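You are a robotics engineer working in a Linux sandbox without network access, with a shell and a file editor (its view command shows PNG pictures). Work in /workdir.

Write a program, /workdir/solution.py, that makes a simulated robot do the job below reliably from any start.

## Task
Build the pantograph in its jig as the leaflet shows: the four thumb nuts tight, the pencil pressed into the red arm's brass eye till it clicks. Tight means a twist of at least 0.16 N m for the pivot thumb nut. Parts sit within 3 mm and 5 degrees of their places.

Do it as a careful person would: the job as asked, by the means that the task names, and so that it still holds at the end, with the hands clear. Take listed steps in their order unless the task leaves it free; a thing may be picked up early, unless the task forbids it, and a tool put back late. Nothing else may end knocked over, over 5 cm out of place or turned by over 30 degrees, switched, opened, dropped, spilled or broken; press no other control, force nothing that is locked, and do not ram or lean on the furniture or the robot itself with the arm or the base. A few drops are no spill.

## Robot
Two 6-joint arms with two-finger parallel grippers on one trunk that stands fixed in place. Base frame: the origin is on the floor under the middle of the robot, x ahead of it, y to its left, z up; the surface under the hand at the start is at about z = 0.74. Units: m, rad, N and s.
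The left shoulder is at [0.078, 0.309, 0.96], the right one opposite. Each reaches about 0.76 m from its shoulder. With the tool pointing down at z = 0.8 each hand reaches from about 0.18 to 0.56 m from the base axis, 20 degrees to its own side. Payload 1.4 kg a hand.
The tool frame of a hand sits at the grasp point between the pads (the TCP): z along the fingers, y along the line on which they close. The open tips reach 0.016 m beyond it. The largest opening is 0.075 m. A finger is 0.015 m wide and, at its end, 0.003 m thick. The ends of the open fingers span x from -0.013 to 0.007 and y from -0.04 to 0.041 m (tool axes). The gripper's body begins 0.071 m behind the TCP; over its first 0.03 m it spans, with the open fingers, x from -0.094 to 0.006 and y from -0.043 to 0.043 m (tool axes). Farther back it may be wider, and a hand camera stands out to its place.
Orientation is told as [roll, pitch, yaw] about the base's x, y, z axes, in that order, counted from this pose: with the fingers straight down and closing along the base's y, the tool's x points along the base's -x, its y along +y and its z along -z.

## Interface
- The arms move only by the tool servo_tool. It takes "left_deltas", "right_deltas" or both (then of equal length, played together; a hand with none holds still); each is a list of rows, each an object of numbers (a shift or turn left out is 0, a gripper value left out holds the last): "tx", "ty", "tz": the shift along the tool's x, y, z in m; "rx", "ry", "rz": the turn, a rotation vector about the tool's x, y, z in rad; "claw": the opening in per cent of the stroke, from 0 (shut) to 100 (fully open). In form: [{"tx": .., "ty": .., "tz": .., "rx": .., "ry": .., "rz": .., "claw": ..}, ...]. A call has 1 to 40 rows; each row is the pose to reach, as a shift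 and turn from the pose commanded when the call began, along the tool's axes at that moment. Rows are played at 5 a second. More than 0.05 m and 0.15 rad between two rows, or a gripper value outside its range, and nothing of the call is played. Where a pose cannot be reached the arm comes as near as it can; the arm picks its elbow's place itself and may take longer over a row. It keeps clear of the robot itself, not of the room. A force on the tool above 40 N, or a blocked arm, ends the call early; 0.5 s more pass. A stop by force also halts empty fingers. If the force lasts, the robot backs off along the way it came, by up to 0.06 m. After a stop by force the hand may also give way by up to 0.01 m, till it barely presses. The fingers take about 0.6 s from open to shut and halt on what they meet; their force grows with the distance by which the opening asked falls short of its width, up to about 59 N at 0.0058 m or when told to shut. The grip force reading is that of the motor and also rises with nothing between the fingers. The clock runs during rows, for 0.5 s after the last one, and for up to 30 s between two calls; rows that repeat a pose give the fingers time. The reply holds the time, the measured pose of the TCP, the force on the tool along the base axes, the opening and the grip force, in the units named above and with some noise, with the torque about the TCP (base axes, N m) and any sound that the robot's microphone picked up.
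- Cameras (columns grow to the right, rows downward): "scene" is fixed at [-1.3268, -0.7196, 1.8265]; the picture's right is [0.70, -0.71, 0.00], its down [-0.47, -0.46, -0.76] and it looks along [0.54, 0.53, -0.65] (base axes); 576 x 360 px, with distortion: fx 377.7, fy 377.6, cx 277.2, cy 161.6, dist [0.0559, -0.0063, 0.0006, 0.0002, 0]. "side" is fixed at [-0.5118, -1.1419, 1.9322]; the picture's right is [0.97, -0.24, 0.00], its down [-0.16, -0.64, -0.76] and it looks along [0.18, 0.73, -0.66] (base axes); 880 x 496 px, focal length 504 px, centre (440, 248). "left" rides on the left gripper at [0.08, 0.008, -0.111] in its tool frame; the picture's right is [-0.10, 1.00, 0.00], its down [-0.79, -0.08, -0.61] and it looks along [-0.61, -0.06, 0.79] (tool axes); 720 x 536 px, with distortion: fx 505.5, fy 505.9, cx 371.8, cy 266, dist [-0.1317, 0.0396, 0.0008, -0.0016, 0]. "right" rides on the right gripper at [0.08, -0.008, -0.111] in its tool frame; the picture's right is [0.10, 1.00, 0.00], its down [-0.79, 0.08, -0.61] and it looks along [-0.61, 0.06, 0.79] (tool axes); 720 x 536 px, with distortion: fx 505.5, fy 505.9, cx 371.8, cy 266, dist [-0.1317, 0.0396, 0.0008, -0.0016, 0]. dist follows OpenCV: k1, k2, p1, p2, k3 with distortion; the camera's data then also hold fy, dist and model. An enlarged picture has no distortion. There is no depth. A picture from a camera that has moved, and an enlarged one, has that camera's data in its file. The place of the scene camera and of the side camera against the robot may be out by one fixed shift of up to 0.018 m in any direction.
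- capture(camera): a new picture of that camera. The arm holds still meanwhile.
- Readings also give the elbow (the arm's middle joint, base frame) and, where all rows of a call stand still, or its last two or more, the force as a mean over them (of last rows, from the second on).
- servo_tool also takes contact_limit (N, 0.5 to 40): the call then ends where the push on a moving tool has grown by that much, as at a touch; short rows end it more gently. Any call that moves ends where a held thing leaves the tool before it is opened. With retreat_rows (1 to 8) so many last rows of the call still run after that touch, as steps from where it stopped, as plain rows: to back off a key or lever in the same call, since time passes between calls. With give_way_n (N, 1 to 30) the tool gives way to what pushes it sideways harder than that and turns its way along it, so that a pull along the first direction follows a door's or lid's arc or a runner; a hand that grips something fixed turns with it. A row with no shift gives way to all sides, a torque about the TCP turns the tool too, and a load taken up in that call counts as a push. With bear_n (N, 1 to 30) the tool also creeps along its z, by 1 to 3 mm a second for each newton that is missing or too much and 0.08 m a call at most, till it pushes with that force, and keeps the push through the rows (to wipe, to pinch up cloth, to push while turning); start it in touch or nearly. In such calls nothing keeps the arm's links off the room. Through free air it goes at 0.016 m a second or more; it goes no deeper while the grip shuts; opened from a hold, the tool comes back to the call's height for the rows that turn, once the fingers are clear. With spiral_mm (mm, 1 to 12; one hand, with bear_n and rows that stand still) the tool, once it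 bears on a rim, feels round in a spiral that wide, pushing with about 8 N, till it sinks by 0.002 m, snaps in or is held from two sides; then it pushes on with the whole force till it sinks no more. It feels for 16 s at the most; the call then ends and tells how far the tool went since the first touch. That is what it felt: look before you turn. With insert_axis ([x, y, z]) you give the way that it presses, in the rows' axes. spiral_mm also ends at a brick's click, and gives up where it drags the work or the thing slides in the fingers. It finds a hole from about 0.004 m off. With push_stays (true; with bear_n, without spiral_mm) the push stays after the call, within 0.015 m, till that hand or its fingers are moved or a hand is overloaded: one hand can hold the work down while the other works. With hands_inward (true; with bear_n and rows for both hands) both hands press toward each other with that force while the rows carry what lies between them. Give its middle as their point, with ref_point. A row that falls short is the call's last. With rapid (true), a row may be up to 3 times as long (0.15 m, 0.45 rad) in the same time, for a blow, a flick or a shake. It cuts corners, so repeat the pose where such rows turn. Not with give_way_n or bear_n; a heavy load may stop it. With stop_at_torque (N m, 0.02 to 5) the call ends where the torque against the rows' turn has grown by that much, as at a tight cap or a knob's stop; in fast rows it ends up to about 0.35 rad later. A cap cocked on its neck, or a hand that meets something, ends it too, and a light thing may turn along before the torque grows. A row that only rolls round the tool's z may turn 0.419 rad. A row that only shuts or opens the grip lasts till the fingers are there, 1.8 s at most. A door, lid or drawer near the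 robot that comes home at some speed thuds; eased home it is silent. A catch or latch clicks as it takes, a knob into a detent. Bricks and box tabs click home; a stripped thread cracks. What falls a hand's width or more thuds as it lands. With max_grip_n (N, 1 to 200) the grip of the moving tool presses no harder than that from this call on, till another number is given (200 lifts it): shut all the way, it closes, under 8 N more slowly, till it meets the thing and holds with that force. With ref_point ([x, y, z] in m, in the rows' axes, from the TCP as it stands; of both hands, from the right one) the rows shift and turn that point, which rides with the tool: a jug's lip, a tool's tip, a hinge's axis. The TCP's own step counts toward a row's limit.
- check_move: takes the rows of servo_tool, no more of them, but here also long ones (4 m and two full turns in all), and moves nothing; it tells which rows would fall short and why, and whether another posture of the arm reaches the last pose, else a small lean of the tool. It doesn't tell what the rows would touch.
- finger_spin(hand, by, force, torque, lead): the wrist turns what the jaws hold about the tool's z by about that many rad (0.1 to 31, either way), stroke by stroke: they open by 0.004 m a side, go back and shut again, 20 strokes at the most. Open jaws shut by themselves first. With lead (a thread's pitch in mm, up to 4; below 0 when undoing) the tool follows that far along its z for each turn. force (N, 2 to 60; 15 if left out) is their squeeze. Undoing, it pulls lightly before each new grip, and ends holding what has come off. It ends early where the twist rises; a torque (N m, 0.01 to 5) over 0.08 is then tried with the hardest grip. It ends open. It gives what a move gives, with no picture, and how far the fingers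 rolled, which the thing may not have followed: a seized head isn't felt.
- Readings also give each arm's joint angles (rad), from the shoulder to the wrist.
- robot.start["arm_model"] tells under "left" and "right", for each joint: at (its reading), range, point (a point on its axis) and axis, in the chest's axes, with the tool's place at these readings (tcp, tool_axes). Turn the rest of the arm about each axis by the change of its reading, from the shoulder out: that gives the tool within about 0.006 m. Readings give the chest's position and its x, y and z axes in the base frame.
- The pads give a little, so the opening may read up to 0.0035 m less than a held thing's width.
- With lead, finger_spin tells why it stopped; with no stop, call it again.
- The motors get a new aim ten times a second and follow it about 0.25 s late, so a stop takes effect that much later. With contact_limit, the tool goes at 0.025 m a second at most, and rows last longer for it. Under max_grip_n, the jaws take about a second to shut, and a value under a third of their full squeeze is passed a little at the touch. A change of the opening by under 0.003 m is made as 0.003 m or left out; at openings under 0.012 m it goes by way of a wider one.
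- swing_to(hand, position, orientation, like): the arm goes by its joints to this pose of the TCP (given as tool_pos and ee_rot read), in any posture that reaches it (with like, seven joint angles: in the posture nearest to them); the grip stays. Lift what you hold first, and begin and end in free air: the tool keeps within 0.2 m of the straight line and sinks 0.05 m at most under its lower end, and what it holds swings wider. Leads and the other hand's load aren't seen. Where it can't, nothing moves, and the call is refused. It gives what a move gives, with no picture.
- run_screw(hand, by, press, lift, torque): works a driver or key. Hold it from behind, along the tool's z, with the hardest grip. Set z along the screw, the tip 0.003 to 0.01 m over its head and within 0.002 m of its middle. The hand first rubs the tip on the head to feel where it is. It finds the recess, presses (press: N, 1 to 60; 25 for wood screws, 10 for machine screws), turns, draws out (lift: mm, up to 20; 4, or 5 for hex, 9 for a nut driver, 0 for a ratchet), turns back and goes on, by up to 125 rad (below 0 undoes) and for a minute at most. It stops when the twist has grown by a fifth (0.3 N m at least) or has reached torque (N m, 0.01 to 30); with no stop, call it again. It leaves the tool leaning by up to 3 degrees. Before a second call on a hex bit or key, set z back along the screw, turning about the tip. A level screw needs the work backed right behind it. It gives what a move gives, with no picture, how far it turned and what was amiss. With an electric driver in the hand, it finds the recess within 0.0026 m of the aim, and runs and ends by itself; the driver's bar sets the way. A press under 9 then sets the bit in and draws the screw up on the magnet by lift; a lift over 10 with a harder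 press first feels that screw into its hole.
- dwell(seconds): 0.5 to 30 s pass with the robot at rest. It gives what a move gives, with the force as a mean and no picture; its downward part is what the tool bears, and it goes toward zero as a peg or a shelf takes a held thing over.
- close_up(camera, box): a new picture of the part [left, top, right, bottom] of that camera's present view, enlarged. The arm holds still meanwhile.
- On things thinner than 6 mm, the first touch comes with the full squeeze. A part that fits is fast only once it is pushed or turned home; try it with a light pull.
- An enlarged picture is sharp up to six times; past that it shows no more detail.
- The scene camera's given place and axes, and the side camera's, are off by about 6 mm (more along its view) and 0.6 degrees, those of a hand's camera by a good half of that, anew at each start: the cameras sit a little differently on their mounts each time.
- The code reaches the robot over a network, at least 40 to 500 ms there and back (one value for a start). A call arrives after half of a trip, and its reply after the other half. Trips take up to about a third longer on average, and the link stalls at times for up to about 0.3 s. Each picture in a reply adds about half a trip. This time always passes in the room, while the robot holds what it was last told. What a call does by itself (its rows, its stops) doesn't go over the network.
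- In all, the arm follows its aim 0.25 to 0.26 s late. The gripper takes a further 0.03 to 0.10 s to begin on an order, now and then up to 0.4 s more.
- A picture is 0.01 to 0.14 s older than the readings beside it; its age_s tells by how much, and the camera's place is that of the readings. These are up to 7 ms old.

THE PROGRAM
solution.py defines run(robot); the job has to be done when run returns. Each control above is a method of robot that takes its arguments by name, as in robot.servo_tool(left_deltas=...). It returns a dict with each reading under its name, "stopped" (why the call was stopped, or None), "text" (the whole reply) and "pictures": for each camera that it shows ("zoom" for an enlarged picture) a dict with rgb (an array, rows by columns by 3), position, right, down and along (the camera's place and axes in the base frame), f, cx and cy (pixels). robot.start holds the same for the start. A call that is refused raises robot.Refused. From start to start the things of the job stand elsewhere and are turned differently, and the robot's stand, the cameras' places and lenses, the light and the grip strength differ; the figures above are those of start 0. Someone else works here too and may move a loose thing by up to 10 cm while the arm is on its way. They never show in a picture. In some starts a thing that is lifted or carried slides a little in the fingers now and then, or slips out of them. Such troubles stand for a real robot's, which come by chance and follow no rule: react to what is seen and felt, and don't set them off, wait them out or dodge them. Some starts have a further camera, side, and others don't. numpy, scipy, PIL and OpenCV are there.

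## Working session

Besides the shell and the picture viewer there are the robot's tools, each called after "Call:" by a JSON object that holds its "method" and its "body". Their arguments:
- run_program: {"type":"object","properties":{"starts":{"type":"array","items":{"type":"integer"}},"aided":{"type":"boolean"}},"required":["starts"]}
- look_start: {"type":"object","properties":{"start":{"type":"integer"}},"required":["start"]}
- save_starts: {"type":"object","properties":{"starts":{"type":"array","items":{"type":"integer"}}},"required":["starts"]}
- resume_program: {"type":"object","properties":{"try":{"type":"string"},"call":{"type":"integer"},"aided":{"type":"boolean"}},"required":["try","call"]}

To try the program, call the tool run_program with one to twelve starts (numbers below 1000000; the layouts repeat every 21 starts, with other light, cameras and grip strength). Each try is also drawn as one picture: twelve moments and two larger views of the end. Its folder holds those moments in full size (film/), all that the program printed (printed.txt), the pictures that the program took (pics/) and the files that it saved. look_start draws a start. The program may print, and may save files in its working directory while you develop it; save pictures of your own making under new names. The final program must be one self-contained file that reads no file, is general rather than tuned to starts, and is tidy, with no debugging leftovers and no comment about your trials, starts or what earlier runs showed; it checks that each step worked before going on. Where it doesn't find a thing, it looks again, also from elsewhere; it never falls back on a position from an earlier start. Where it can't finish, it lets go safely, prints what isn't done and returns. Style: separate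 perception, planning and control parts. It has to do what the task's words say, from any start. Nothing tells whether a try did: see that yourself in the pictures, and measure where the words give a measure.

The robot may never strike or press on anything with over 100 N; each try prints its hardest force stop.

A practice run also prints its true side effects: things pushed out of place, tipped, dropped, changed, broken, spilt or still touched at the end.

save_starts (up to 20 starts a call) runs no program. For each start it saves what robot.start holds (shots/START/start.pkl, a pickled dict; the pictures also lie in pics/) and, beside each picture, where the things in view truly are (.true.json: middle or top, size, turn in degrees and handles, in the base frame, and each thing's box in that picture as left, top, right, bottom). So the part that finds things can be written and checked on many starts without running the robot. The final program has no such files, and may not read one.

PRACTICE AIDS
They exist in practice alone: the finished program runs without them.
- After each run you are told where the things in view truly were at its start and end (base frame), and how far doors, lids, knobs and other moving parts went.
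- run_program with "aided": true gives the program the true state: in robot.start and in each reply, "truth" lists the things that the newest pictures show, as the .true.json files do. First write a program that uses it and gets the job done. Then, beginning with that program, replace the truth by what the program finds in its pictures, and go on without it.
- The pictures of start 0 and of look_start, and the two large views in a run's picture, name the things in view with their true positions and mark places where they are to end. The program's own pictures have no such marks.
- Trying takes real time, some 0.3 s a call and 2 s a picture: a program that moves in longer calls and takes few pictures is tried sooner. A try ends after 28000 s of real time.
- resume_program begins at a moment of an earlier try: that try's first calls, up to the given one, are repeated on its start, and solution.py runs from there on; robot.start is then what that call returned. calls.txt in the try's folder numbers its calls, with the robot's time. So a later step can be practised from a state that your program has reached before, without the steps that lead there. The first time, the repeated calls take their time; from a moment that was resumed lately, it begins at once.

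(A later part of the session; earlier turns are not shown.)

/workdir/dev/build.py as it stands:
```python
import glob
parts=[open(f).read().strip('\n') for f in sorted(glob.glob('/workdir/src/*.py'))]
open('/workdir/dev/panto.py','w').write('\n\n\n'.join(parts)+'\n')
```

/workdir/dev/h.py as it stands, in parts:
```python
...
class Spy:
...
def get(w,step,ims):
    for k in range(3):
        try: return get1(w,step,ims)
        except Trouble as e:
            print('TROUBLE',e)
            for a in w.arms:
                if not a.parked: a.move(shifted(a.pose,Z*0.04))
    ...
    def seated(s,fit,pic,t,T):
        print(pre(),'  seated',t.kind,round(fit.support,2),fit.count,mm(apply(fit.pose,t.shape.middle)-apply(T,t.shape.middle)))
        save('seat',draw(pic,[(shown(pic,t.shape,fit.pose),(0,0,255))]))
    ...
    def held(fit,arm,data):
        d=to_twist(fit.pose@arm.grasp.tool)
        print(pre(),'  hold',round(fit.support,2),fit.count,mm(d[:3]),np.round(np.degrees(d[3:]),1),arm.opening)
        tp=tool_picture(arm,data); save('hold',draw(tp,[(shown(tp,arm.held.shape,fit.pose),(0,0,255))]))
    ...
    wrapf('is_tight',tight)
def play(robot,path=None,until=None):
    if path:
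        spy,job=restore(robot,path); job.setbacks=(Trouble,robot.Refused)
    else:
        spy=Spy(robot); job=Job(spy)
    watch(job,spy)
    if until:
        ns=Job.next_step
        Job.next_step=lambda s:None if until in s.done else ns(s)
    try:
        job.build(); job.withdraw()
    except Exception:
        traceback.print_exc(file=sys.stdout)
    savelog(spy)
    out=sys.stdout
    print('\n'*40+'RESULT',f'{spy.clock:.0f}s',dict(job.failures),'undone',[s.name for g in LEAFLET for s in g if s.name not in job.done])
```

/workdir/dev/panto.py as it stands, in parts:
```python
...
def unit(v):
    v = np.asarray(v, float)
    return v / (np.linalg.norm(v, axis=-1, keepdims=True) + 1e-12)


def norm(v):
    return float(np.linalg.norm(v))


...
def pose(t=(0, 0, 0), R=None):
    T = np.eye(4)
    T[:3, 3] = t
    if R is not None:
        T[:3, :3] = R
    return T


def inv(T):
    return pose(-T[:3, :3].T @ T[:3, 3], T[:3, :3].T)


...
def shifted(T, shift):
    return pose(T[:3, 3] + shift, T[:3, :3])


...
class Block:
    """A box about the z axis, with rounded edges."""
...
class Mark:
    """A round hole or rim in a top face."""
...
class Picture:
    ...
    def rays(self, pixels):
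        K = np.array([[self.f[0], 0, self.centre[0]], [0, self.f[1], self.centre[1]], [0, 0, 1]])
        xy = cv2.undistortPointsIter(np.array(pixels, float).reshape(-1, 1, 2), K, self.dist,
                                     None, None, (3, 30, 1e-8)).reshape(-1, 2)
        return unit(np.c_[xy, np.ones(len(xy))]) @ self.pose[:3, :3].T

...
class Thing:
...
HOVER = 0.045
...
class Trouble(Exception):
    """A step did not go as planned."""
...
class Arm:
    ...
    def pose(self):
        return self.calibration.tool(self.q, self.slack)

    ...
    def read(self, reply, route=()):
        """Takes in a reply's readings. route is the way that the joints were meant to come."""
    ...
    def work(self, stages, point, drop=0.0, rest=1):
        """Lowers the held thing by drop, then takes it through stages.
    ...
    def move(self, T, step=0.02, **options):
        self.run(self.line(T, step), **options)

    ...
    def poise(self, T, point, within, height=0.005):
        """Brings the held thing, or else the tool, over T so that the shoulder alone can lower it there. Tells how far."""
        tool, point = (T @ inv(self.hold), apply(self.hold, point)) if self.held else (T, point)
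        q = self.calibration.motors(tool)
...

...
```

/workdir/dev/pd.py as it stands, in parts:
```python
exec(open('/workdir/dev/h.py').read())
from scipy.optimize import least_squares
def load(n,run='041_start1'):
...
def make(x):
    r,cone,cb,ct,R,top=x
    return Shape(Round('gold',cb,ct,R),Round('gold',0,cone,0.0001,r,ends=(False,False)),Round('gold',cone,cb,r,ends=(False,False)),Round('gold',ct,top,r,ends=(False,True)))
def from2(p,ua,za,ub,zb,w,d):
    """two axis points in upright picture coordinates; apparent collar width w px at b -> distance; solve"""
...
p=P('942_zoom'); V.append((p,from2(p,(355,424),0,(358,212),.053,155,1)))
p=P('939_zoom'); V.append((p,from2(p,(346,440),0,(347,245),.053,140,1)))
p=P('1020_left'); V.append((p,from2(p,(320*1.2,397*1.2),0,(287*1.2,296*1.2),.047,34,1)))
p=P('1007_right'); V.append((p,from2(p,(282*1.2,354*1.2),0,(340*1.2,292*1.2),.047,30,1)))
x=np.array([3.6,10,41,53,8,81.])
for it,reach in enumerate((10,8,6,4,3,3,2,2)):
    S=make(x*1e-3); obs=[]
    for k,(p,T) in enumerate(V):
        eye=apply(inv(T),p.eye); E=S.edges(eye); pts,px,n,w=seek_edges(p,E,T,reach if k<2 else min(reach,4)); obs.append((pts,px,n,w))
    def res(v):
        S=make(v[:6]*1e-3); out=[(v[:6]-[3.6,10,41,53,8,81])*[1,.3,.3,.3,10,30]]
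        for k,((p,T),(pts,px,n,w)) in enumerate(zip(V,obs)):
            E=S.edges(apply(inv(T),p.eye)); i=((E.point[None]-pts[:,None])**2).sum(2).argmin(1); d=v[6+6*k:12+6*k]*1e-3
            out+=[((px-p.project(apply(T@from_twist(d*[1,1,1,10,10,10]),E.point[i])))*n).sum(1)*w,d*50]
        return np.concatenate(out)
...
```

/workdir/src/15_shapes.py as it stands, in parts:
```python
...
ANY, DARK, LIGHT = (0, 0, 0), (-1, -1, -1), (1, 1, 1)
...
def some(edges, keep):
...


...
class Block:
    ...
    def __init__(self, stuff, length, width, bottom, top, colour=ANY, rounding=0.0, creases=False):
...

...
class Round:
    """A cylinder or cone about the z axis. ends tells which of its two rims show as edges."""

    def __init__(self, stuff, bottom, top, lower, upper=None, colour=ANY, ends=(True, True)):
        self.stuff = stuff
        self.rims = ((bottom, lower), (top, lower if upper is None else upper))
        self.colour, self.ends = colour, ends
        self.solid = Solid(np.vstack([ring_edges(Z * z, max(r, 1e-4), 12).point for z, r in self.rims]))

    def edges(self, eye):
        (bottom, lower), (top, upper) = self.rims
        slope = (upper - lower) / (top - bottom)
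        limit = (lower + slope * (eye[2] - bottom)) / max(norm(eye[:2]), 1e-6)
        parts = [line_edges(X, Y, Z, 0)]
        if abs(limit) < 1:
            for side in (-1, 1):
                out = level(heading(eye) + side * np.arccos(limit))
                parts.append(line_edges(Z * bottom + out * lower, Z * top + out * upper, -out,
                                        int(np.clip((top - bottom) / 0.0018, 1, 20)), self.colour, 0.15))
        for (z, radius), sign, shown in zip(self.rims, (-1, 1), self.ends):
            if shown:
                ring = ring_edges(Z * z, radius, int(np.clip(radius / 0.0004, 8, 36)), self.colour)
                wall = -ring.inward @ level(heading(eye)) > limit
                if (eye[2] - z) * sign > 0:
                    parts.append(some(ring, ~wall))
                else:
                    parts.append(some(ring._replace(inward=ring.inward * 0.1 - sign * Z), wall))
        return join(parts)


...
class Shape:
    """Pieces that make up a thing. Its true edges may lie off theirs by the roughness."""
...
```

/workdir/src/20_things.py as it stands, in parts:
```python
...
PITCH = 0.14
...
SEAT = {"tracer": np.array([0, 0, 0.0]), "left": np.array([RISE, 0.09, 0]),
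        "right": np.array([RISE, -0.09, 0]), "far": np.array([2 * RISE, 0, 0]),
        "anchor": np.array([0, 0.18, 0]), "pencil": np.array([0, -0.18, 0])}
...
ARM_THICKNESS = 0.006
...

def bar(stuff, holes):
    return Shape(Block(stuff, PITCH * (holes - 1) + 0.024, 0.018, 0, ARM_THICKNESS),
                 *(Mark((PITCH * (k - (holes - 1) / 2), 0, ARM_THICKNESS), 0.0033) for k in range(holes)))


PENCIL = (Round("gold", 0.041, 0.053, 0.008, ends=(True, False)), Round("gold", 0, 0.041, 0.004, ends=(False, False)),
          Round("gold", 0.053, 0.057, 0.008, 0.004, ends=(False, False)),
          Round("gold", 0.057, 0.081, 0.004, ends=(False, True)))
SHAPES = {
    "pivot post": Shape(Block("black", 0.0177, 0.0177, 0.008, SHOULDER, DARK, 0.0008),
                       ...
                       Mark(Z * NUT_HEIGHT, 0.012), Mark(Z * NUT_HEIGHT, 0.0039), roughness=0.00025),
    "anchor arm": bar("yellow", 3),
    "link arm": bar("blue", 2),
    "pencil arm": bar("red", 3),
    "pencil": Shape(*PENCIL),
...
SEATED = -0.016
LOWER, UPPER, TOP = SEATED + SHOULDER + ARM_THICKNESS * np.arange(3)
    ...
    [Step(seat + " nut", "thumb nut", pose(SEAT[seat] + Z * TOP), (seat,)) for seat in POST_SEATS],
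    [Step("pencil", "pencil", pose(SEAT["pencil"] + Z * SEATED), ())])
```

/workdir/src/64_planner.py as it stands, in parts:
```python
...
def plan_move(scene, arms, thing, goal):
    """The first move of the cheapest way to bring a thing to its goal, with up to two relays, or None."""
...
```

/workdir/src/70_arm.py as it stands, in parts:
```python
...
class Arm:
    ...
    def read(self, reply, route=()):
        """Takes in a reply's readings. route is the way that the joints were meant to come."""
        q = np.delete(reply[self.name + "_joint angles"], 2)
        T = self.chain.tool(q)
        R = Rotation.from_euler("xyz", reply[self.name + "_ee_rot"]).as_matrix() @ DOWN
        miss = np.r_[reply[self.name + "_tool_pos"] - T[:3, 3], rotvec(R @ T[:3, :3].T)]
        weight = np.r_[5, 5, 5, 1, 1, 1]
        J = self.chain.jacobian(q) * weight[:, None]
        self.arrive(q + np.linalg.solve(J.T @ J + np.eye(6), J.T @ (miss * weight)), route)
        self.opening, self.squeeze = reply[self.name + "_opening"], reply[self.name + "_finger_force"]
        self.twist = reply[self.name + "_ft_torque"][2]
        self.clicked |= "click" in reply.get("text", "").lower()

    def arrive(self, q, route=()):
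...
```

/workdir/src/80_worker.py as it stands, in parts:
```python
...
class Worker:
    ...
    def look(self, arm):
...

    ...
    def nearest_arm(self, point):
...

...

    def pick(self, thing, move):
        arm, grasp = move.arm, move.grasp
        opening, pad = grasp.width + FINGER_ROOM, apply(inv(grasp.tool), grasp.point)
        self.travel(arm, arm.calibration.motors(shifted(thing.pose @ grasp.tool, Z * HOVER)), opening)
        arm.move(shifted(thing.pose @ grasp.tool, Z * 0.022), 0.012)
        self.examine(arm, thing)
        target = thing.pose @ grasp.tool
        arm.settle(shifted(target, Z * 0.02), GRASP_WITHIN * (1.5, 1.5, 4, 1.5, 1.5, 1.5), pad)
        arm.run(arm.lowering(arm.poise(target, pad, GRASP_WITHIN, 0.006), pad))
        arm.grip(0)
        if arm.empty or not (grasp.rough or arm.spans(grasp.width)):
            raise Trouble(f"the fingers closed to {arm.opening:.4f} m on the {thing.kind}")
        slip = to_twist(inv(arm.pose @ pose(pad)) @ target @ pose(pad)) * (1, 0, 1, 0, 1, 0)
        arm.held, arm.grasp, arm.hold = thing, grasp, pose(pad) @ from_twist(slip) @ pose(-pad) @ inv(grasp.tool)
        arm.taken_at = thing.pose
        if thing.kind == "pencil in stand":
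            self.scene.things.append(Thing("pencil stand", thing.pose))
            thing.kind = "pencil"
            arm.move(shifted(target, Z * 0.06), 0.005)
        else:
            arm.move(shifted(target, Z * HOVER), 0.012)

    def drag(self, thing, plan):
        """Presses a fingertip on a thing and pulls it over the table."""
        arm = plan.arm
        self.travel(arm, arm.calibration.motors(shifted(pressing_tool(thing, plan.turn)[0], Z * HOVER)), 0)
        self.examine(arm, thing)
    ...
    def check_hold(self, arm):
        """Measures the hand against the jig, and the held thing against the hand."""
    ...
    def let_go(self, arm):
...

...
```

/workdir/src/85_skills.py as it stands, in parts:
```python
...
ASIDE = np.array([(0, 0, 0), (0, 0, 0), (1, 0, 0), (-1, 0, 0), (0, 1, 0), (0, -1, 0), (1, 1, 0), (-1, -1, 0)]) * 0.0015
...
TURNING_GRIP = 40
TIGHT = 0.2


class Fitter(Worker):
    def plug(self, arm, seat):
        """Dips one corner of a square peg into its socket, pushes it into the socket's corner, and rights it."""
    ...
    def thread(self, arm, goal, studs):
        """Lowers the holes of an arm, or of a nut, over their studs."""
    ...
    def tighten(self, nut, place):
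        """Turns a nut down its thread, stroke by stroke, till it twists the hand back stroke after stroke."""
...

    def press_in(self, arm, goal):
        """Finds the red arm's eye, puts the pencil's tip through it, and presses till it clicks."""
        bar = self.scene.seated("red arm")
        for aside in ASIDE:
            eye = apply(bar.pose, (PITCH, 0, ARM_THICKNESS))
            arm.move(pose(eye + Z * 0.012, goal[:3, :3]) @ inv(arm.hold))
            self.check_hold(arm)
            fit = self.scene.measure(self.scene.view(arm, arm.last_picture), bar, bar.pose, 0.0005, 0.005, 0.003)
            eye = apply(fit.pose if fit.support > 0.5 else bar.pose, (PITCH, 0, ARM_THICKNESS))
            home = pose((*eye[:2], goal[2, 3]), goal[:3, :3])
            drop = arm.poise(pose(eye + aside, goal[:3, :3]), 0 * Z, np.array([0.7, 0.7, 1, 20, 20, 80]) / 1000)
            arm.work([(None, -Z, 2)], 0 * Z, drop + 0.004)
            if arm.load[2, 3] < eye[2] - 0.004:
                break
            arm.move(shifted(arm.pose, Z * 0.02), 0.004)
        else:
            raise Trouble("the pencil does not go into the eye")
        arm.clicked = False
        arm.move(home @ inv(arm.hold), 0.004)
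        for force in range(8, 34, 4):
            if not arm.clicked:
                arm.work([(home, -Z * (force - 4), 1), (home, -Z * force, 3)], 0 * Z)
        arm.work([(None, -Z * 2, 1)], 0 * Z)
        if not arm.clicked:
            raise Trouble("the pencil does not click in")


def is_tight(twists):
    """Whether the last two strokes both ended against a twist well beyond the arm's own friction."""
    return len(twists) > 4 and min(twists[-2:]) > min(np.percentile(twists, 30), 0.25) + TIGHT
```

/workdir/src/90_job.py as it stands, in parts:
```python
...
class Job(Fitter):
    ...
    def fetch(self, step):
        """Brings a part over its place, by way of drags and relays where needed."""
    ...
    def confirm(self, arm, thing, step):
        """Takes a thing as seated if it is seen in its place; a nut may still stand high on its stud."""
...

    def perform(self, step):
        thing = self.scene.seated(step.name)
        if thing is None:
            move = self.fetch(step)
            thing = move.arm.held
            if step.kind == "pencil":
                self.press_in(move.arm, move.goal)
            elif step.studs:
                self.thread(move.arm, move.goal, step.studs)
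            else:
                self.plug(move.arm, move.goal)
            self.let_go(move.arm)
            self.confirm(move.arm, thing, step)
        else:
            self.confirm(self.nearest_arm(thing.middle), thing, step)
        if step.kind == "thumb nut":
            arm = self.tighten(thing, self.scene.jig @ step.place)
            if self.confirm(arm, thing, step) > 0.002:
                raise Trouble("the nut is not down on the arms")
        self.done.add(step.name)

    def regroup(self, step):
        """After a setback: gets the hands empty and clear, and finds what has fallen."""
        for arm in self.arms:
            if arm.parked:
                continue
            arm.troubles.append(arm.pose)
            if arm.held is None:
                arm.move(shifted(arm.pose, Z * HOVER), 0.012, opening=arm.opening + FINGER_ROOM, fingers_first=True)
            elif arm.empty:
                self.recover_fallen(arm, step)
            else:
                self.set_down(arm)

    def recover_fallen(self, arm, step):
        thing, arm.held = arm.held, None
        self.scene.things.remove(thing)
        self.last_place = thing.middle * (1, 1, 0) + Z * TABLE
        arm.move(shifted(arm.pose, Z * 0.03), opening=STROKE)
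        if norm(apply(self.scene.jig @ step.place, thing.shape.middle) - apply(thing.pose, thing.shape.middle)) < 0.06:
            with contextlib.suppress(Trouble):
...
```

View /workdir/m1.png

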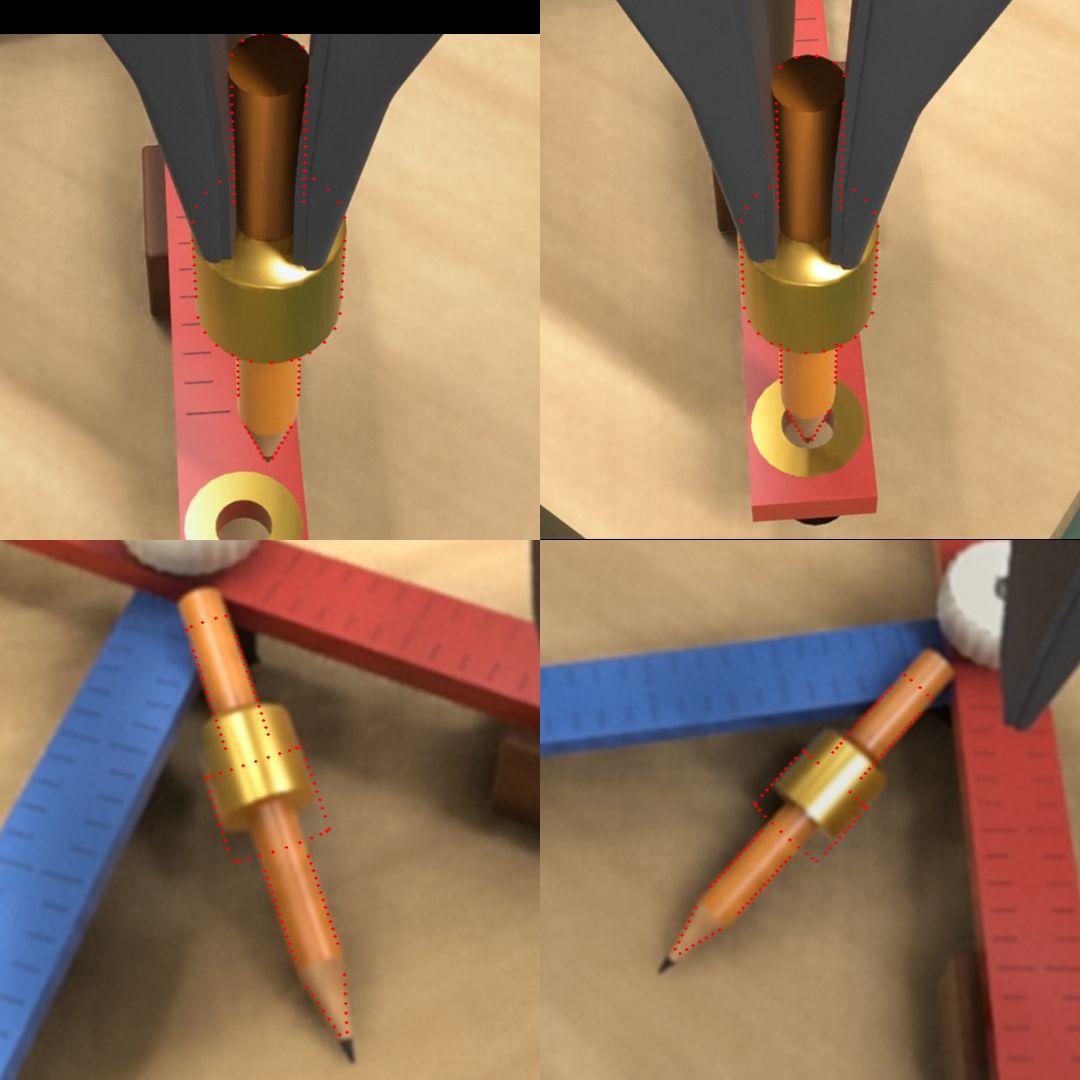

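```bash
cd /workdir; python - <<'EOF'
import re
s=open('dev/pd.py').read()
s=s.replace("""V.append((p,from2(p,(320*1.2,397*1.2),0,(287*1.2,296*1.2),.047,34,1)))""","""V.append((p,ends(p,(320*1.2,397*1.2),(269*1.2,241*1.2))))""")
s=s.replace("""V.append((p,from2(p,(282*1.2,354*1.2),0,(340*1.2,292*1.2),.047,30,1)))""","""V.append((p,ends(p,(282*1.2,354*1.2),(375*1.2,252*1.2))))""")
s=s.replace("V=[]\n","""V=[]
def ends(p,ua,ub):
    a,b=p.rays([np.array([p.width-1,p.height-1])-np.array(u) for u in (ua,ub)]); best=None
    for h in np.arange(0.70,0.80,0.0005):
        A=p.eye+a*(h-p.eye[2])/a[2]; B=p.eye+b*(h+0.024-p.eye[2])/b[2]
        if best is None or abs(norm(A-B)-.081)<best[0]: best=(abs(norm(A-B)-.081),A,B)
    _,A,B=best; z=unit(B-A); x=unit(np.cross([.3,.5,.1],z)); return pose(A,np.stack([x,np.cross(z,x),z],1))
""")
s=s.replace("3.6,10,41,53,8,81","3.6,15,42,56,7.6,81").replace("[1,.3,.3,.3,10,30]","[1,.3,.3,.3,1,30]")
open('dev/pd.py','w').write(s)
EOF
python dev/pd.py
```

```text
[3.51, 15.47, 41.01, 54.8, 7.95, 81.0] 0.622675183074763
[3.79, 14.4, 39.56, 54.35, 8.65, 81.0] 0.46011853878442904
[3.79, 14.22, 39.61, 53.87, 8.67, 81.0] 0.42255078971764276
[3.78, 14.8, 40.08, 54.45, 8.43, 81.0] 0.3691814832338049
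[3.8, 15.04, 40.08, 54.96, 8.29, 81.0] 0.2856952268779133
[3.79, 15.03, 40.17, 54.89, 8.29, 81.0] 0.29451028686003283
[3.8, 15.21, 40.26, 54.99, 8.22, 81.0] 0.24333802949230263
[3.81, 15.23, 40.25, 55.19, 8.24, 81.0] 0.24319255970268827
[ 347.3 -156.2  802.8] yaw -26 tilt 3.4
[ 342.5 -154.   782.5] yaw -26 tilt 5.1
[366.1 -45.  756.2] yaw 10 tilt 71.8
[365.2 -54.  757.9] yaw 11 tilt 71.2
```

View /workdir/m1.png

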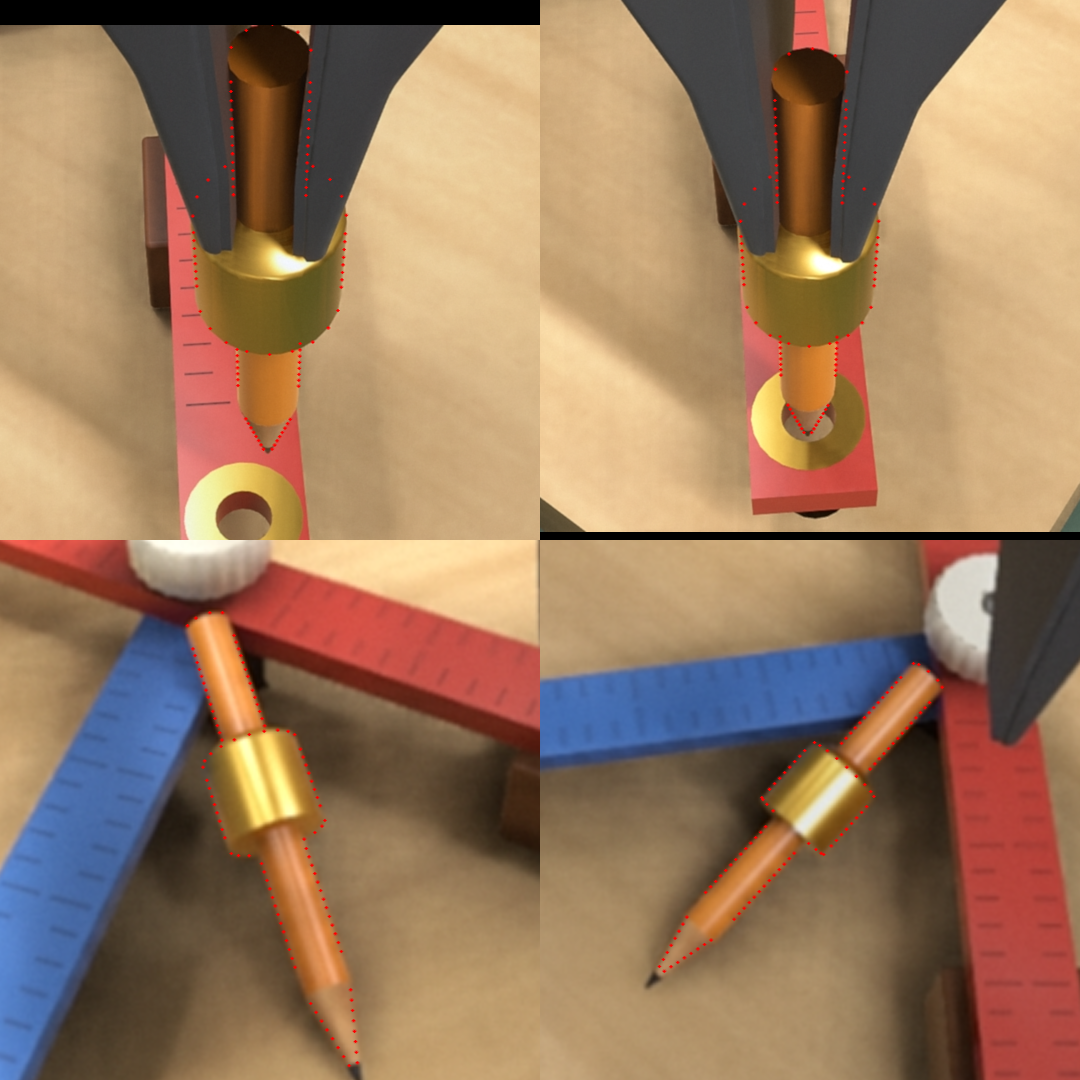

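```bash
cd /workdir; python - <<'EOF'
s=open('src/15_shapes.py').read()
s=s.replace('''    def __init__(self, stuff, bottom, top, lower, upper=None, colour=ANY, ends=(True, True)):''','''    def __init__(self, stuff, bottom, top, lower, upper=None, colour=ANY, ends=(True, True), creases=False):''')
s=s.replace('''        self.colour, self.ends = colour, ends
''','''        self.colour, self.ends, self.creases = colour, ends, creases
''')
s=s.replace('''                    parts.append(some(ring, ~wall))''','''                    parts.append(some(ring, ~wall | self.creases))''')
open('src/15_shapes.py','w').write(s)
s=open('dev/pd.py').read()
s=s.replace("""    return Shape(Round('gold',cb,ct,R),Round('gold',0,cone,0.0001,r,ends=(False,False)),Round('gold',cone,cb,r,ends=(False,False)),Round('gold',ct,top,r,ends=(False,True)))""",
"""    return Shape(Round('gold',cb,ct,R,creases=True),Round('gold',0,cone,0.0003,r,ends=(True,True),creases=True),Round('gold',cone,cb,r,ends=(False,False)),Round('gold',ct,top,r,ends=(False,True),creases=True))""")
s=s.replace("3.6,15,42,56,7.6,81","3.65,16,42,56,8,81").replace("[1,.3,.3,.3,1,30]","[1,.3,.3,.3,30,.3]").replace("(10,8,6,4,3,3,2,2)","(8,6,4,3,3,3,2,2)").replace("min(reach,4)","min(reach,3)")
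open('dev/pd.py','w').write(s)
EOF
python dev/build.py; python dev/pd.py
```

```text
[3.63, 15.0, 41.08, 55.71, 8.0, 80.88] 0.5593839918260783
[3.69, 14.8, 40.7, 55.81, 8.01, 80.98] 0.4452797324936076
[3.7, 14.8, 40.66, 55.76, 8.0, 80.92] 0.38103146981184866
[3.71, 14.7, 40.44, 55.4, 8.0, 80.43] 0.3374908522728116
[3.7, 14.69, 40.44, 55.35, 8.0, 80.52] 0.3471279550955303
[3.72, 14.8, 40.59, 55.61, 8.0, 80.83] 0.3358864203568411
[3.74, 14.8, 40.49, 55.46, 8.0, 80.56] 0.27743115310604494
[3.77, 14.85, 40.55, 55.53, 8.0, 80.63] 0.25772332730758996
[ 345.7 -157.2  808.2] yaw -31 tilt 2.1
[ 341.  -155.1  788.1] yaw -70 tilt 3.3
[364.1 -44.3 758. ] yaw 1 tilt 70.9
[361.5 -55.6 764.5] yaw -17 tilt 70.8
```

View /workdir/m1.png

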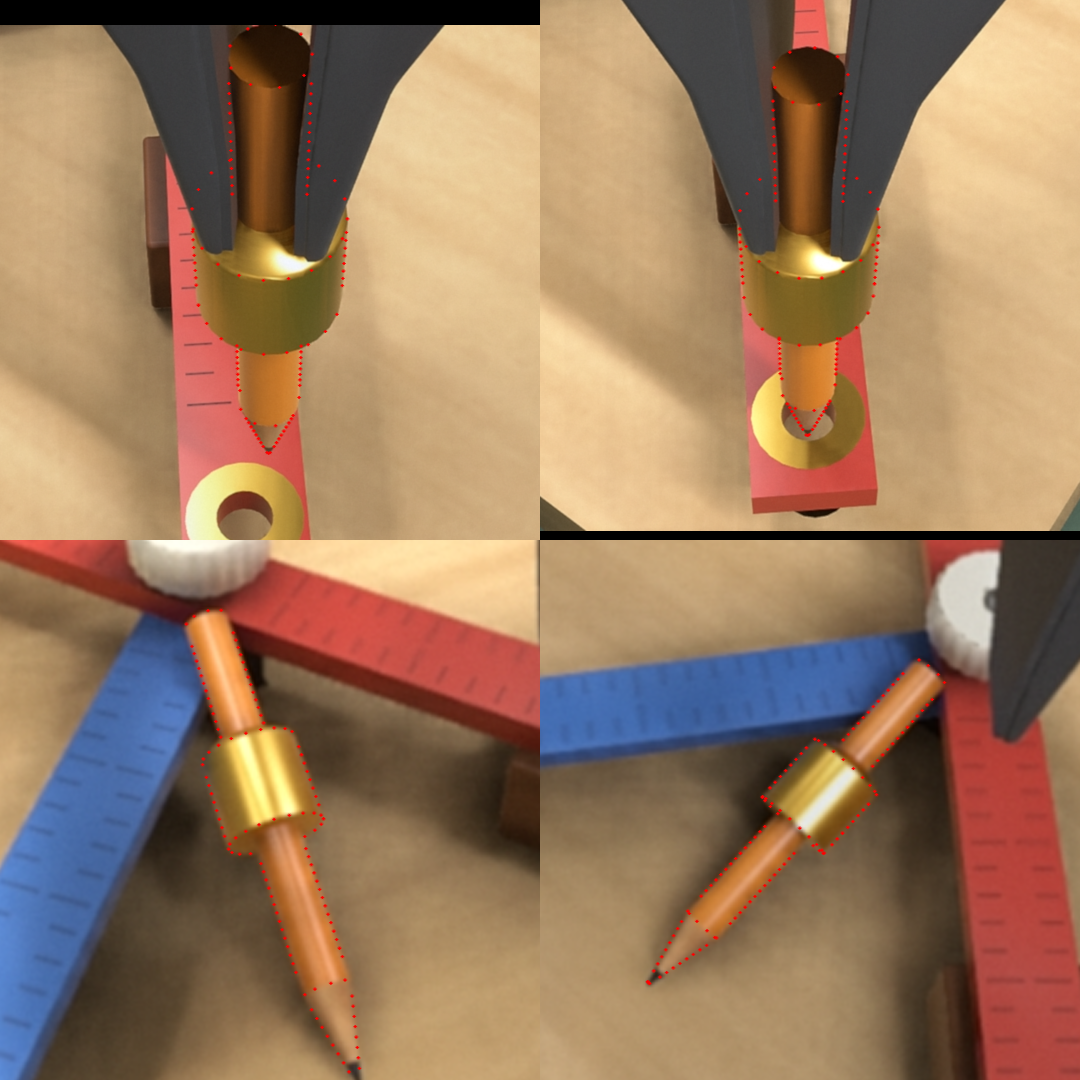

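```bash
cd /workdir; python - <<'EOF'
s=open('src/20_things.py').read()
a=s.index('PENCIL = (Round'); b=s.index('SHAPES = {')
s=s[:a]+'''COLLAR = 0.041
PENCIL = (Round("gold", COLLAR, 0.056, 0.008, creases=True), Round("gold", 0.015, COLLAR, 0.00375, ends=(False, False)),
          Round("gold", 0.056, 0.081, 0.00375, ends=(False, True), creases=True),
          Round("wood", 0, 0.015, 0.0003, 0.00375, creases=True))
'''+s[b:]
s=s.replace('''def bar(stuff, holes):
    return Shape(Block(stuff, PITCH * (holes - 1) + 0.024, 0.018, 0, ARM_THICKNESS),
                 *(Mark((PITCH * (k - (holes - 1) / 2), 0, ARM_THICKNESS), 0.0033) for k in range(holes)))
''','''def bar(stuff, holes, eye=()):
    """An arm with holes at the given pitches from its middle, and perhaps the two rims of an eye."""
    rims = [(hole, 0.0033) for hole in holes] + [(1, radius) for radius in eye]
    return Shape(Block(stuff, -2 * PITCH * holes[0] + 0.024, 0.018, 0, ARM_THICKNESS),
                 *(Mark((PITCH * hole, 0, ARM_THICKNESS), radius) for hole, radius in rims))
''')
s=s.replace('bar("yellow", 3)','bar("yellow", (-1, 0, 1))').replace('bar("blue", 2)','bar("blue", (-0.5, 0.5))').replace('bar("red", 3)','bar("red", (-1, 0), eye=(0.004, 0.0085))')
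s=s.replace('''pose(SEAT["pencil"] + Z * SEATED), ())])''','''pose(SEAT["pencil"] + Z * (TOP - COLLAR)), ())])''')
open('src/20_things.py','w').write(s)
s=open('src/85_skills.py').read()
a=s.index('    def press_in'); b=s.index('def is_tight')
s=s[:a]+'''    def press_in(self, arm, goal):
        """Puts the pencil's tip through the red arm's eye, and presses till it clicks."""
        eye = shifted(goal, Z * COLLAR)
        for aside in ASIDE:
            arm.move(shifted(eye, Z * 0.012) @ inv(arm.hold))
            self.check_hold(arm)
            drop = arm.poise(shifted(eye, 1.5 * aside), 0 * Z, np.array([0.8, 0.8, 1, 20, 20, 80]) / 1000)
            arm.work([(None, -Z, 2)], 0 * Z, drop + 0.006)
            if arm.load[2, 3] < eye[2, 3] - 0.005:
                break
            arm.move(shifted(arm.pose, Z * 0.02), 0.004)
        else:
            raise Trouble("the pencil does not go into the eye")
        arm.clicked = False
        arm.move(goal @ inv(arm.hold), 0.004)
        for force in range(8, 34, 4):
            if not arm.clicked:
                arm.work([(goal, -Z * (force - 4), 1), (goal, -Z * force, 3)], 0 * Z)
                self.look(arm)
        arm.work([(None, -Z * 2, 1)], 0 * Z)
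        if not arm.clicked:
            raise Trouble("the pencil does not click in")


'''+s[b:]
open('src/85_skills.py','w').write(s)
s=open('dev/h.py').read()
s=s.replace("print('\\n'*40+'RESULT'","print('\\n'*400+'RESULT'")
s=s.replace("def play(robot,path=None,until=None):","def play(robot,path=None,until=None,most=None):\n    if most: panto.MOST_FAILURES=most")
open('dev/h.py','w').write(s)
EOF
python dev/build.py; cat > solution.py <<'EOF'
exec(open('/workdir/dev/h.py').read())
def run(robot): play(robot,'/workdir/runs/041_start1/ck_853.pkl',most=1)
EOF
```

```text
(no output)
```

Call:
{"method": "resume_program", "body": {"try": "runs/041_start1", "call": 853}}

```text
start 1: the program ran to its end; ended at 1805 s after 51 calls; force stops 0; side effects: none; picture: runs/042_start1/film.png
truly, at the start (base frame, m): pivot post middle [0.662, -0.073, 0.767], turned -110.0 degrees; tracer post middle [0.331, -0.348, 0.749], turned 130.0 degrees; pivot post middle [0.404, -0.282, 0.767], turned -15.0 degrees; pivot post middle [0.644, -0.43, 0.767], turned -164.0 degrees; anchor block middle [0.619, -0.208, 0.763], turned -94.0 degrees; anchor arm middle [0.414, 0.329, 0.759], turned 166.0 degrees; link arm middle [0.424, 0.368, 0.759], turned 166.0 degrees; pencil arm middle [0.433, 0.407, 0.759], turned 166.0 degrees; link arm middle [0.442, 0.446, 0.759], turned 166.0 degrees; pivot thumb nut middle [0.371, -0.326, 0.747], turned 71.0 degrees; pivot thumb nut middle [0.301, -0.415, 0.747], turned -74.0 degrees; pivot thumb nut middle [0.51, -0.214, 0.747], turned 128.0 degrees; pivot thumb nut middle [0.734, -0.313, 0.747], turned -58.0 degrees; pantograph pencil middle [0.457, -0.427, 0.783], turned -82.0 degrees; arm rest middle [0.428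, 0.388, 0.748], turned -104.0 degrees; post holder middle [0.515, -0.305, 0.749], turned -90.0 degrees
truly, at the end (base frame, m): anchor block middle [0.342, 0.21, 0.767], turned 0.0 degrees; anchor arm middle [0.45, 0.12, 0.78], turned 140.0 degrees; link arm middle [0.396, -0.015, 0.78], turned 140.0 degrees; pencil arm middle [0.449, -0.06, 0.787], turned -140.0 degrees; link arm middle [0.396, 0.075, 0.786], turned -140.0 degrees; pivot thumb nut middle [0.45, 0.12, 0.796], turned -28.0 degrees; pivot thumb nut middle [0.342, 0.03, 0.795], turned -45.0 degrees; pantograph pencil middle [0.341, -0.149, 0.789], turned -16.0 degrees; side upright middle [0.46, 0.635, 0.845], turned -90.0 degrees; pencil stand middle [0.458, -0.427, 0.762], turned -83.0 degrees; arm rest middle [0.427, 0.388, 0.748], turned -103.0 degrees; brass thumb nut middle [0.355, 0.61, 0.747], turned -90.0 degrees; middle upright middle [0.515, 0.635, 0.833], turned -90.0 degrees; brass thumb nut middle [0.355, 0.675, 0.747], turned -90.0 degrees; side upright middle [0.57, 0.635, 0.845], turned 90.0 degrees; post holder middle [0.515, -0.305, 0.749], turned -90.0 degrees
[ck 853 call 853 t=0]
[853 0s] STEP pencil
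[857 1746s]  pick pencil in stand 0.76 right final 2.0 0.008  [ 454 -418  816] L0 y-23 -> [ 340 -142  819] L0 y30
[861 1751s]   measure pencil in stand 0.91 191 [ 0.5  1.2 -1.6] [ 457.4 -417.6  740.4] yaw 8 tilt 0.3
[870 1763s]   hold 0.62 105 [-0.1  0.3  1.1] [ 0.   0.1 -0. ] 0.0061
[873 1765s]   hold 0.65 104 [0.1 0.3 0.9] [ 0.   0.1 -0. ] 0.0061
[878 1771s]   work [  -2.  -181.7   18.9] tilt 0.6 [-1.3, -0.1, 0.2] 
[880 1775s]   work [   0.3 -179.1  -15.9] tilt 0.3 [0.8, 0.9, 2.7] 
[882 1777s]   work [  -1.6 -178.9  -15.7] tilt 0.4 [-1.5, -1.7, 10.0] 
[884 1779s]   work [  -1.3 -179.6  -16. ] tilt 0.4 [-1.5, -0.1, 11.6] 
[886 1781s]   note heard: snap
[886 1781s]   work [  -1.8 -180.   -17.5] tilt 0.5 [-2.9, -1.7, 16.1] heard: snap
[888 1783s]   work [  -1.9 -179.1  -17.6] tilt 0.6 [-2.5, -1.6, 16.4] 
[890 1785s]   work [  -1.8 -179.7  -17.9] tilt 0.6 [-2.9, -1.4, 19.8] 
[892 1786s]   work [  -2.5 -179.3  -17.9] tilt 0.7 [-1.7, -1.2, 23.2] 
[894 1788s]   work [  -2.  -179.7  -17.1] tilt 0.6 [-1.5, -2.1, 3.1] 
pencil: the pencil does not click in
[898 1792s]   hold 0.49 95 [11.   0.7  3.7] [ -0.4 -13.2   0. ] 0.0065
[899 1795s]   work [  -7.  -170.2   61.4] tilt 18.9 [1.4, -19.2, 7.8] 
















































































































































































































































































































































































































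RESULT 1805s {'pencil': 1} undone ['pencil']
```

```bash
cd /workdir; python - <<'EOF'
import pickle
L=pickle.load(open('runs/042_start1/log.pkl','rb'))
for n,name,kw,r in L:
    if n==886: print(r['text']); print([k for k in r])
EOF
grep -h "heard" runs/*/printed.txt | sed 's/.*heard/heard/' | cut -c1-40 | sort | uniq -c
```

```text
clock: 1780.8
left_tool_pos: [0.2863, 0.4574, 1.0456]
left_ee_rot: [0.009, -0.239, 0.609]
left_contact_force: [-0.1, 1.0, 0.3]
left_ft_torque: [0.02, 0.0, 0.0]
left_opening: 0.0384
left_finger_force: 0.1
left_joint angles: [-0.602, -0.009, 0.0, 1.557, 1.353, 1.581, 0.007]
left_elbow: [0.0751, 0.31, 1.2241]
right_tool_pos: [0.3419, -0.1545, 0.8173]
right_ee_rot: [-0.013, 0.053, 0.538]
right_contact_force: [-2.9, -1.7, 16.1]
right_ft_torque: [0.06, -0.23, 0.02]
right_opening: 0.0061
right_finger_force: 51.3
right_joint angles: [0.49, 0.55, 0.0, 1.805, 0.84, 1.587, -0.047]
right_elbow: [0.1989, -0.2259, 1.1849]
right joints allow a turn about the tool's z of: [2.094, -2.094]
chest position: [-0.0002, 0.0001, 0.9599]
chest axes: [[1.0, 0.0, 0.0002], [0.0, 1.0, -0.0001], [-0.0002, 0.0001, 1.0]]
heard: snap
['stopped', 'text', 'clock', 'left_tool_pos', 'left_ee_rot', 'left_contact_force', 'left_ft_torque', 'left_opening', 'left_finger_force', 'left_joint angles', 'left_elbow', 'right_tool_pos', 'right_ee_rot', 'right_contact_force', 'right_ft_torque', 'right_opening', 'right_finger_force', 'right_joint angles', 'right_elbow', "right joints allow a turn about the tool's z of", 'chest position', 'chest axes', 'heard']
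      2 heard: snap
```

View /workdir/runs/042_start1/film.png

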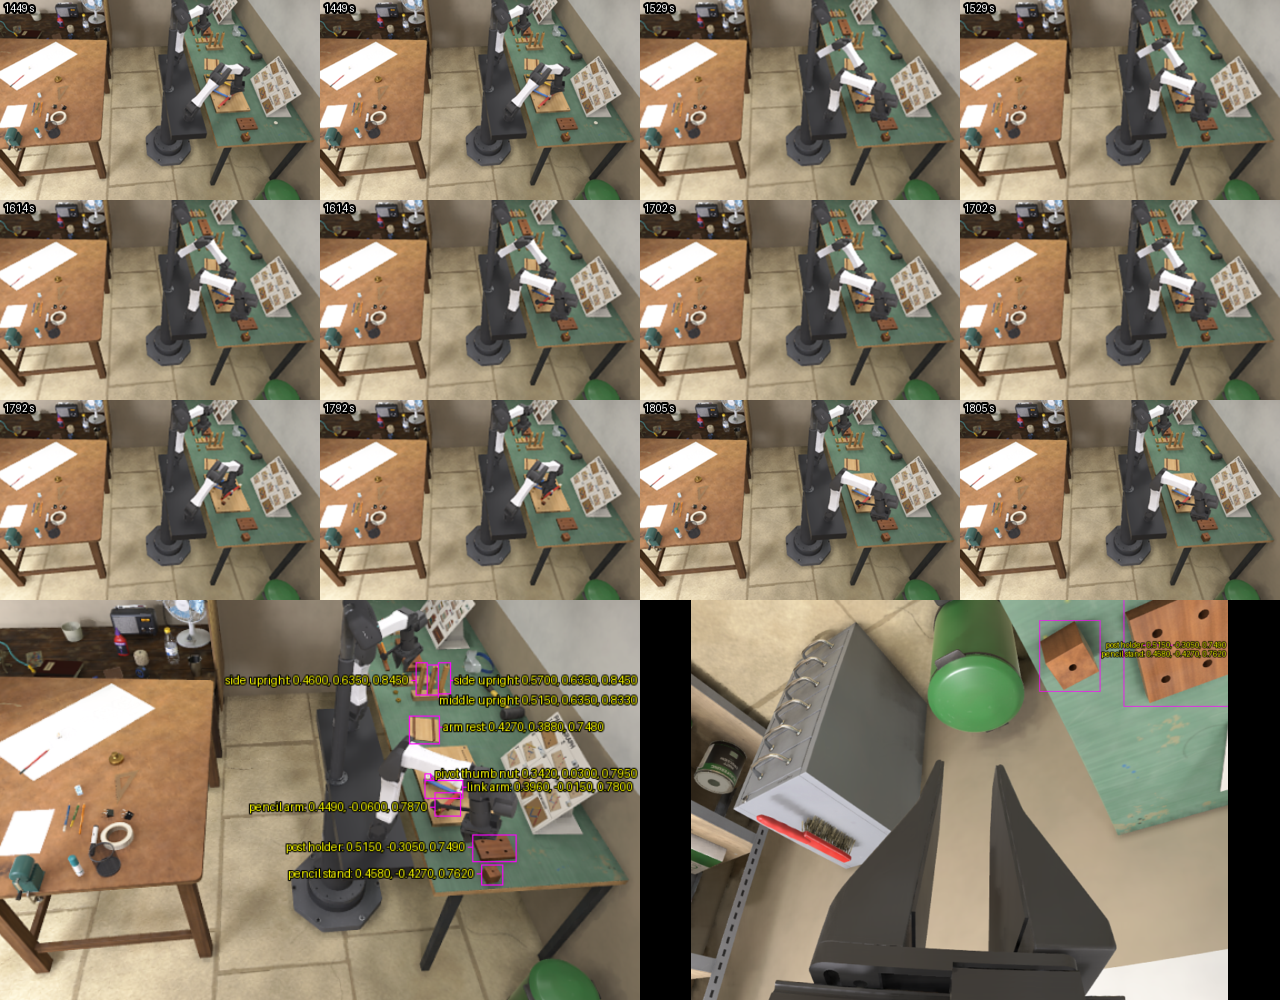

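```bash
cd /workdir; python - <<'EOF'
import pickle
L=pickle.load(open('runs/042_start1/log.pkl','rb'))
print([r.get('heard') for n,name,kw,r in L if 884<=n<=888])
s=open('src/70_arm.py').read()
s=s.replace('''        self.clicked |= "click" in reply.get("text", "").lower()
''','''        self.clicked |= any(word in str(reply.get("heard")) for word in ("click", "snap"))
''')
s=s.replace('''        self.twist = reply[self.name + "_ft_torque"][2]
''','''        self.twist, self.push = reply[self.name + "_ft_torque"][2], reply[self.name + "_contact_force"][2]
''')
open('src/70_arm.py','w').write(s)

s=open('src/80_worker.py').read()
s=s.replace('''    def pick(self, thing, move):
        arm, grasp = move.arm, move.grasp
''','''    def take_hold(self, thing, move):
        arm, grasp = move.arm, move.grasp
''')
s=s.replace('''        arm.taken_at = thing.pose
        if thing.kind == "pencil in stand":
            self.scene.things.append(Thing("pencil stand", thing.pose))
            thing.kind = "pencil"
            arm.move(shifted(target, Z * 0.06), 0.005)
        else:
            arm.move(shifted(target, Z * HOVER), 0.012)
''','''        arm.taken_at = thing.pose

    def pick(self, thing, move):
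        self.take_hold(thing, move)
        tool = thing.pose @ move.grasp.tool
        if thing.kind == "pencil in stand":
            self.scene.things.append(Thing("pencil stand", thing.pose))
            thing.kind = "pencil"
            move.arm.move(shifted(tool, Z * 0.06), 0.005)
        else:
            move.arm.move(shifted(tool, Z * HOVER), 0.012)
''')
open('src/80_worker.py','w').write(s)

s=open('src/85_skills.py').read()
a=s.index('    def press_in'); b=s.index('def is_tight')
s=s[:a]+'''    def enter_eye(self, arm, goal):
        """Puts the pencil's tip through the red arm's eye, and lowers it onto its collar."""
        eye = shifted(goal, Z * COLLAR)
        for aside in ASIDE:
            arm.move(shifted(eye, Z * 0.012) @ inv(arm.hold))
            self.check_hold(arm)
            drop = arm.poise(shifted(eye, 1.5 * aside), 0 * Z, np.array([0.8, 0.8, 1, 20, 20, 80]) / 1000)
            arm.work([(None, -Z, 2)], 0 * Z, drop + 0.006)
            if arm.load[2, 3] < eye[2, 3] - 0.005:
                arm.move(shifted(goal, Z * 0.003) @ inv(arm.hold), 0.004)
                if arm.load[2, 3] < goal[2, 3] + 0.012:
                    return
            arm.move(shifted(eye, Z * 0.012) @ inv(arm.hold), 0.004)
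        raise Trouble("the pencil does not go into the eye")

    def press_home(self, arm, goal):
        """Presses the pencil ever harder till it clicks, and lets go of it. Tells whether it clicked."""
        arm.clicked = False
        for force in range(8, 52, 4):
            arm.work([(goal, -Z * (force - 4), 1), (goal, -Z * force, 3)], 0 * Z)
            if arm.clicked or arm.push > HARDEST_PUSH:
                break
        arm.work([(None, -Z * 2, 1)], 0 * Z)
        self.let_go(arm)
        return arm.clicked


'''+s[b:]
s=s.replace("TIGHT = 0.2\n","TIGHT = 0.2\nHARDEST_PUSH = 31\n")
open('src/85_skills.py','w').write(s)

s=open('src/90_job.py').read()
a=s.index('    def perform'); b=s.index('    def regroup')
s=s[:a]+'''    def perform(self, step):
        if step.kind == "pencil":
            self.fit_pencil(step)
        else:
            thing = self.fit_part(step)
            if step.kind == "thumb nut" and self.confirm(self.tighten(thing, self.scene.jig @ step.place), thing, step) > 0.002:
                raise Trouble("the nut is not down on the arms")
        self.done.add(step.name)

    def fit_part(self, step):
        thing = self.scene.seated(step.name)
        if thing:
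            self.confirm(self.nearest_arm(thing.middle), thing, step)
            return thing
        move = self.fetch(step)
        thing = move.arm.held
        if step.studs:
            self.thread(move.arm, move.goal, step.studs)
        else:
            self.plug(move.arm, move.goal)
        self.let_go(move.arm)
        self.confirm(move.arm, thing, step)
        return thing

    def fit_pencil(self, step):
        """A pencil that already stands in the eye is not lifted again, as the whole frame might come with it."""
        pencil = self.scene.seated(step.name)
        if pencil:
            move = plan_move(self.scene, self.arms, pencil, pencil.pose)
            if move is None:
                raise Trouble("no hand can press the pencil")
            self.take_hold(pencil, move)
        else:
            move = self.fetch(step)
            pencil = move.arm.held
            self.enter_eye(move.arm, move.goal)
        pencil.seat = step.name
        if not self.press_home(move.arm, move.goal):
            self.confirm(move.arm, pencil, step)
            raise Trouble("the pencil does not click in")

'''+s[b:]
s=s.replace('''            elif arm.empty:
                self.recover_fallen(arm, step)
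''','''            elif arm.held.seat:
                self.let_go(arm)
            elif arm.empty:
                self.recover_fallen(arm, step)
''')
open('src/90_job.py','w').write(s)
s=open('dev/h.py').read()
s=s.replace("print('\\n'*400+'RESULT'","print(' '*6000+'RESULT'")
open('dev/h.py','w').write(s)
EOF
python dev/build.py; cat > solution.py <<'EOF'
exec(open('/workdir/dev/h.py').read())
def run(robot): play(robot,most=4)
EOF
```

```text
[None, None, 'snap', None, None]
```

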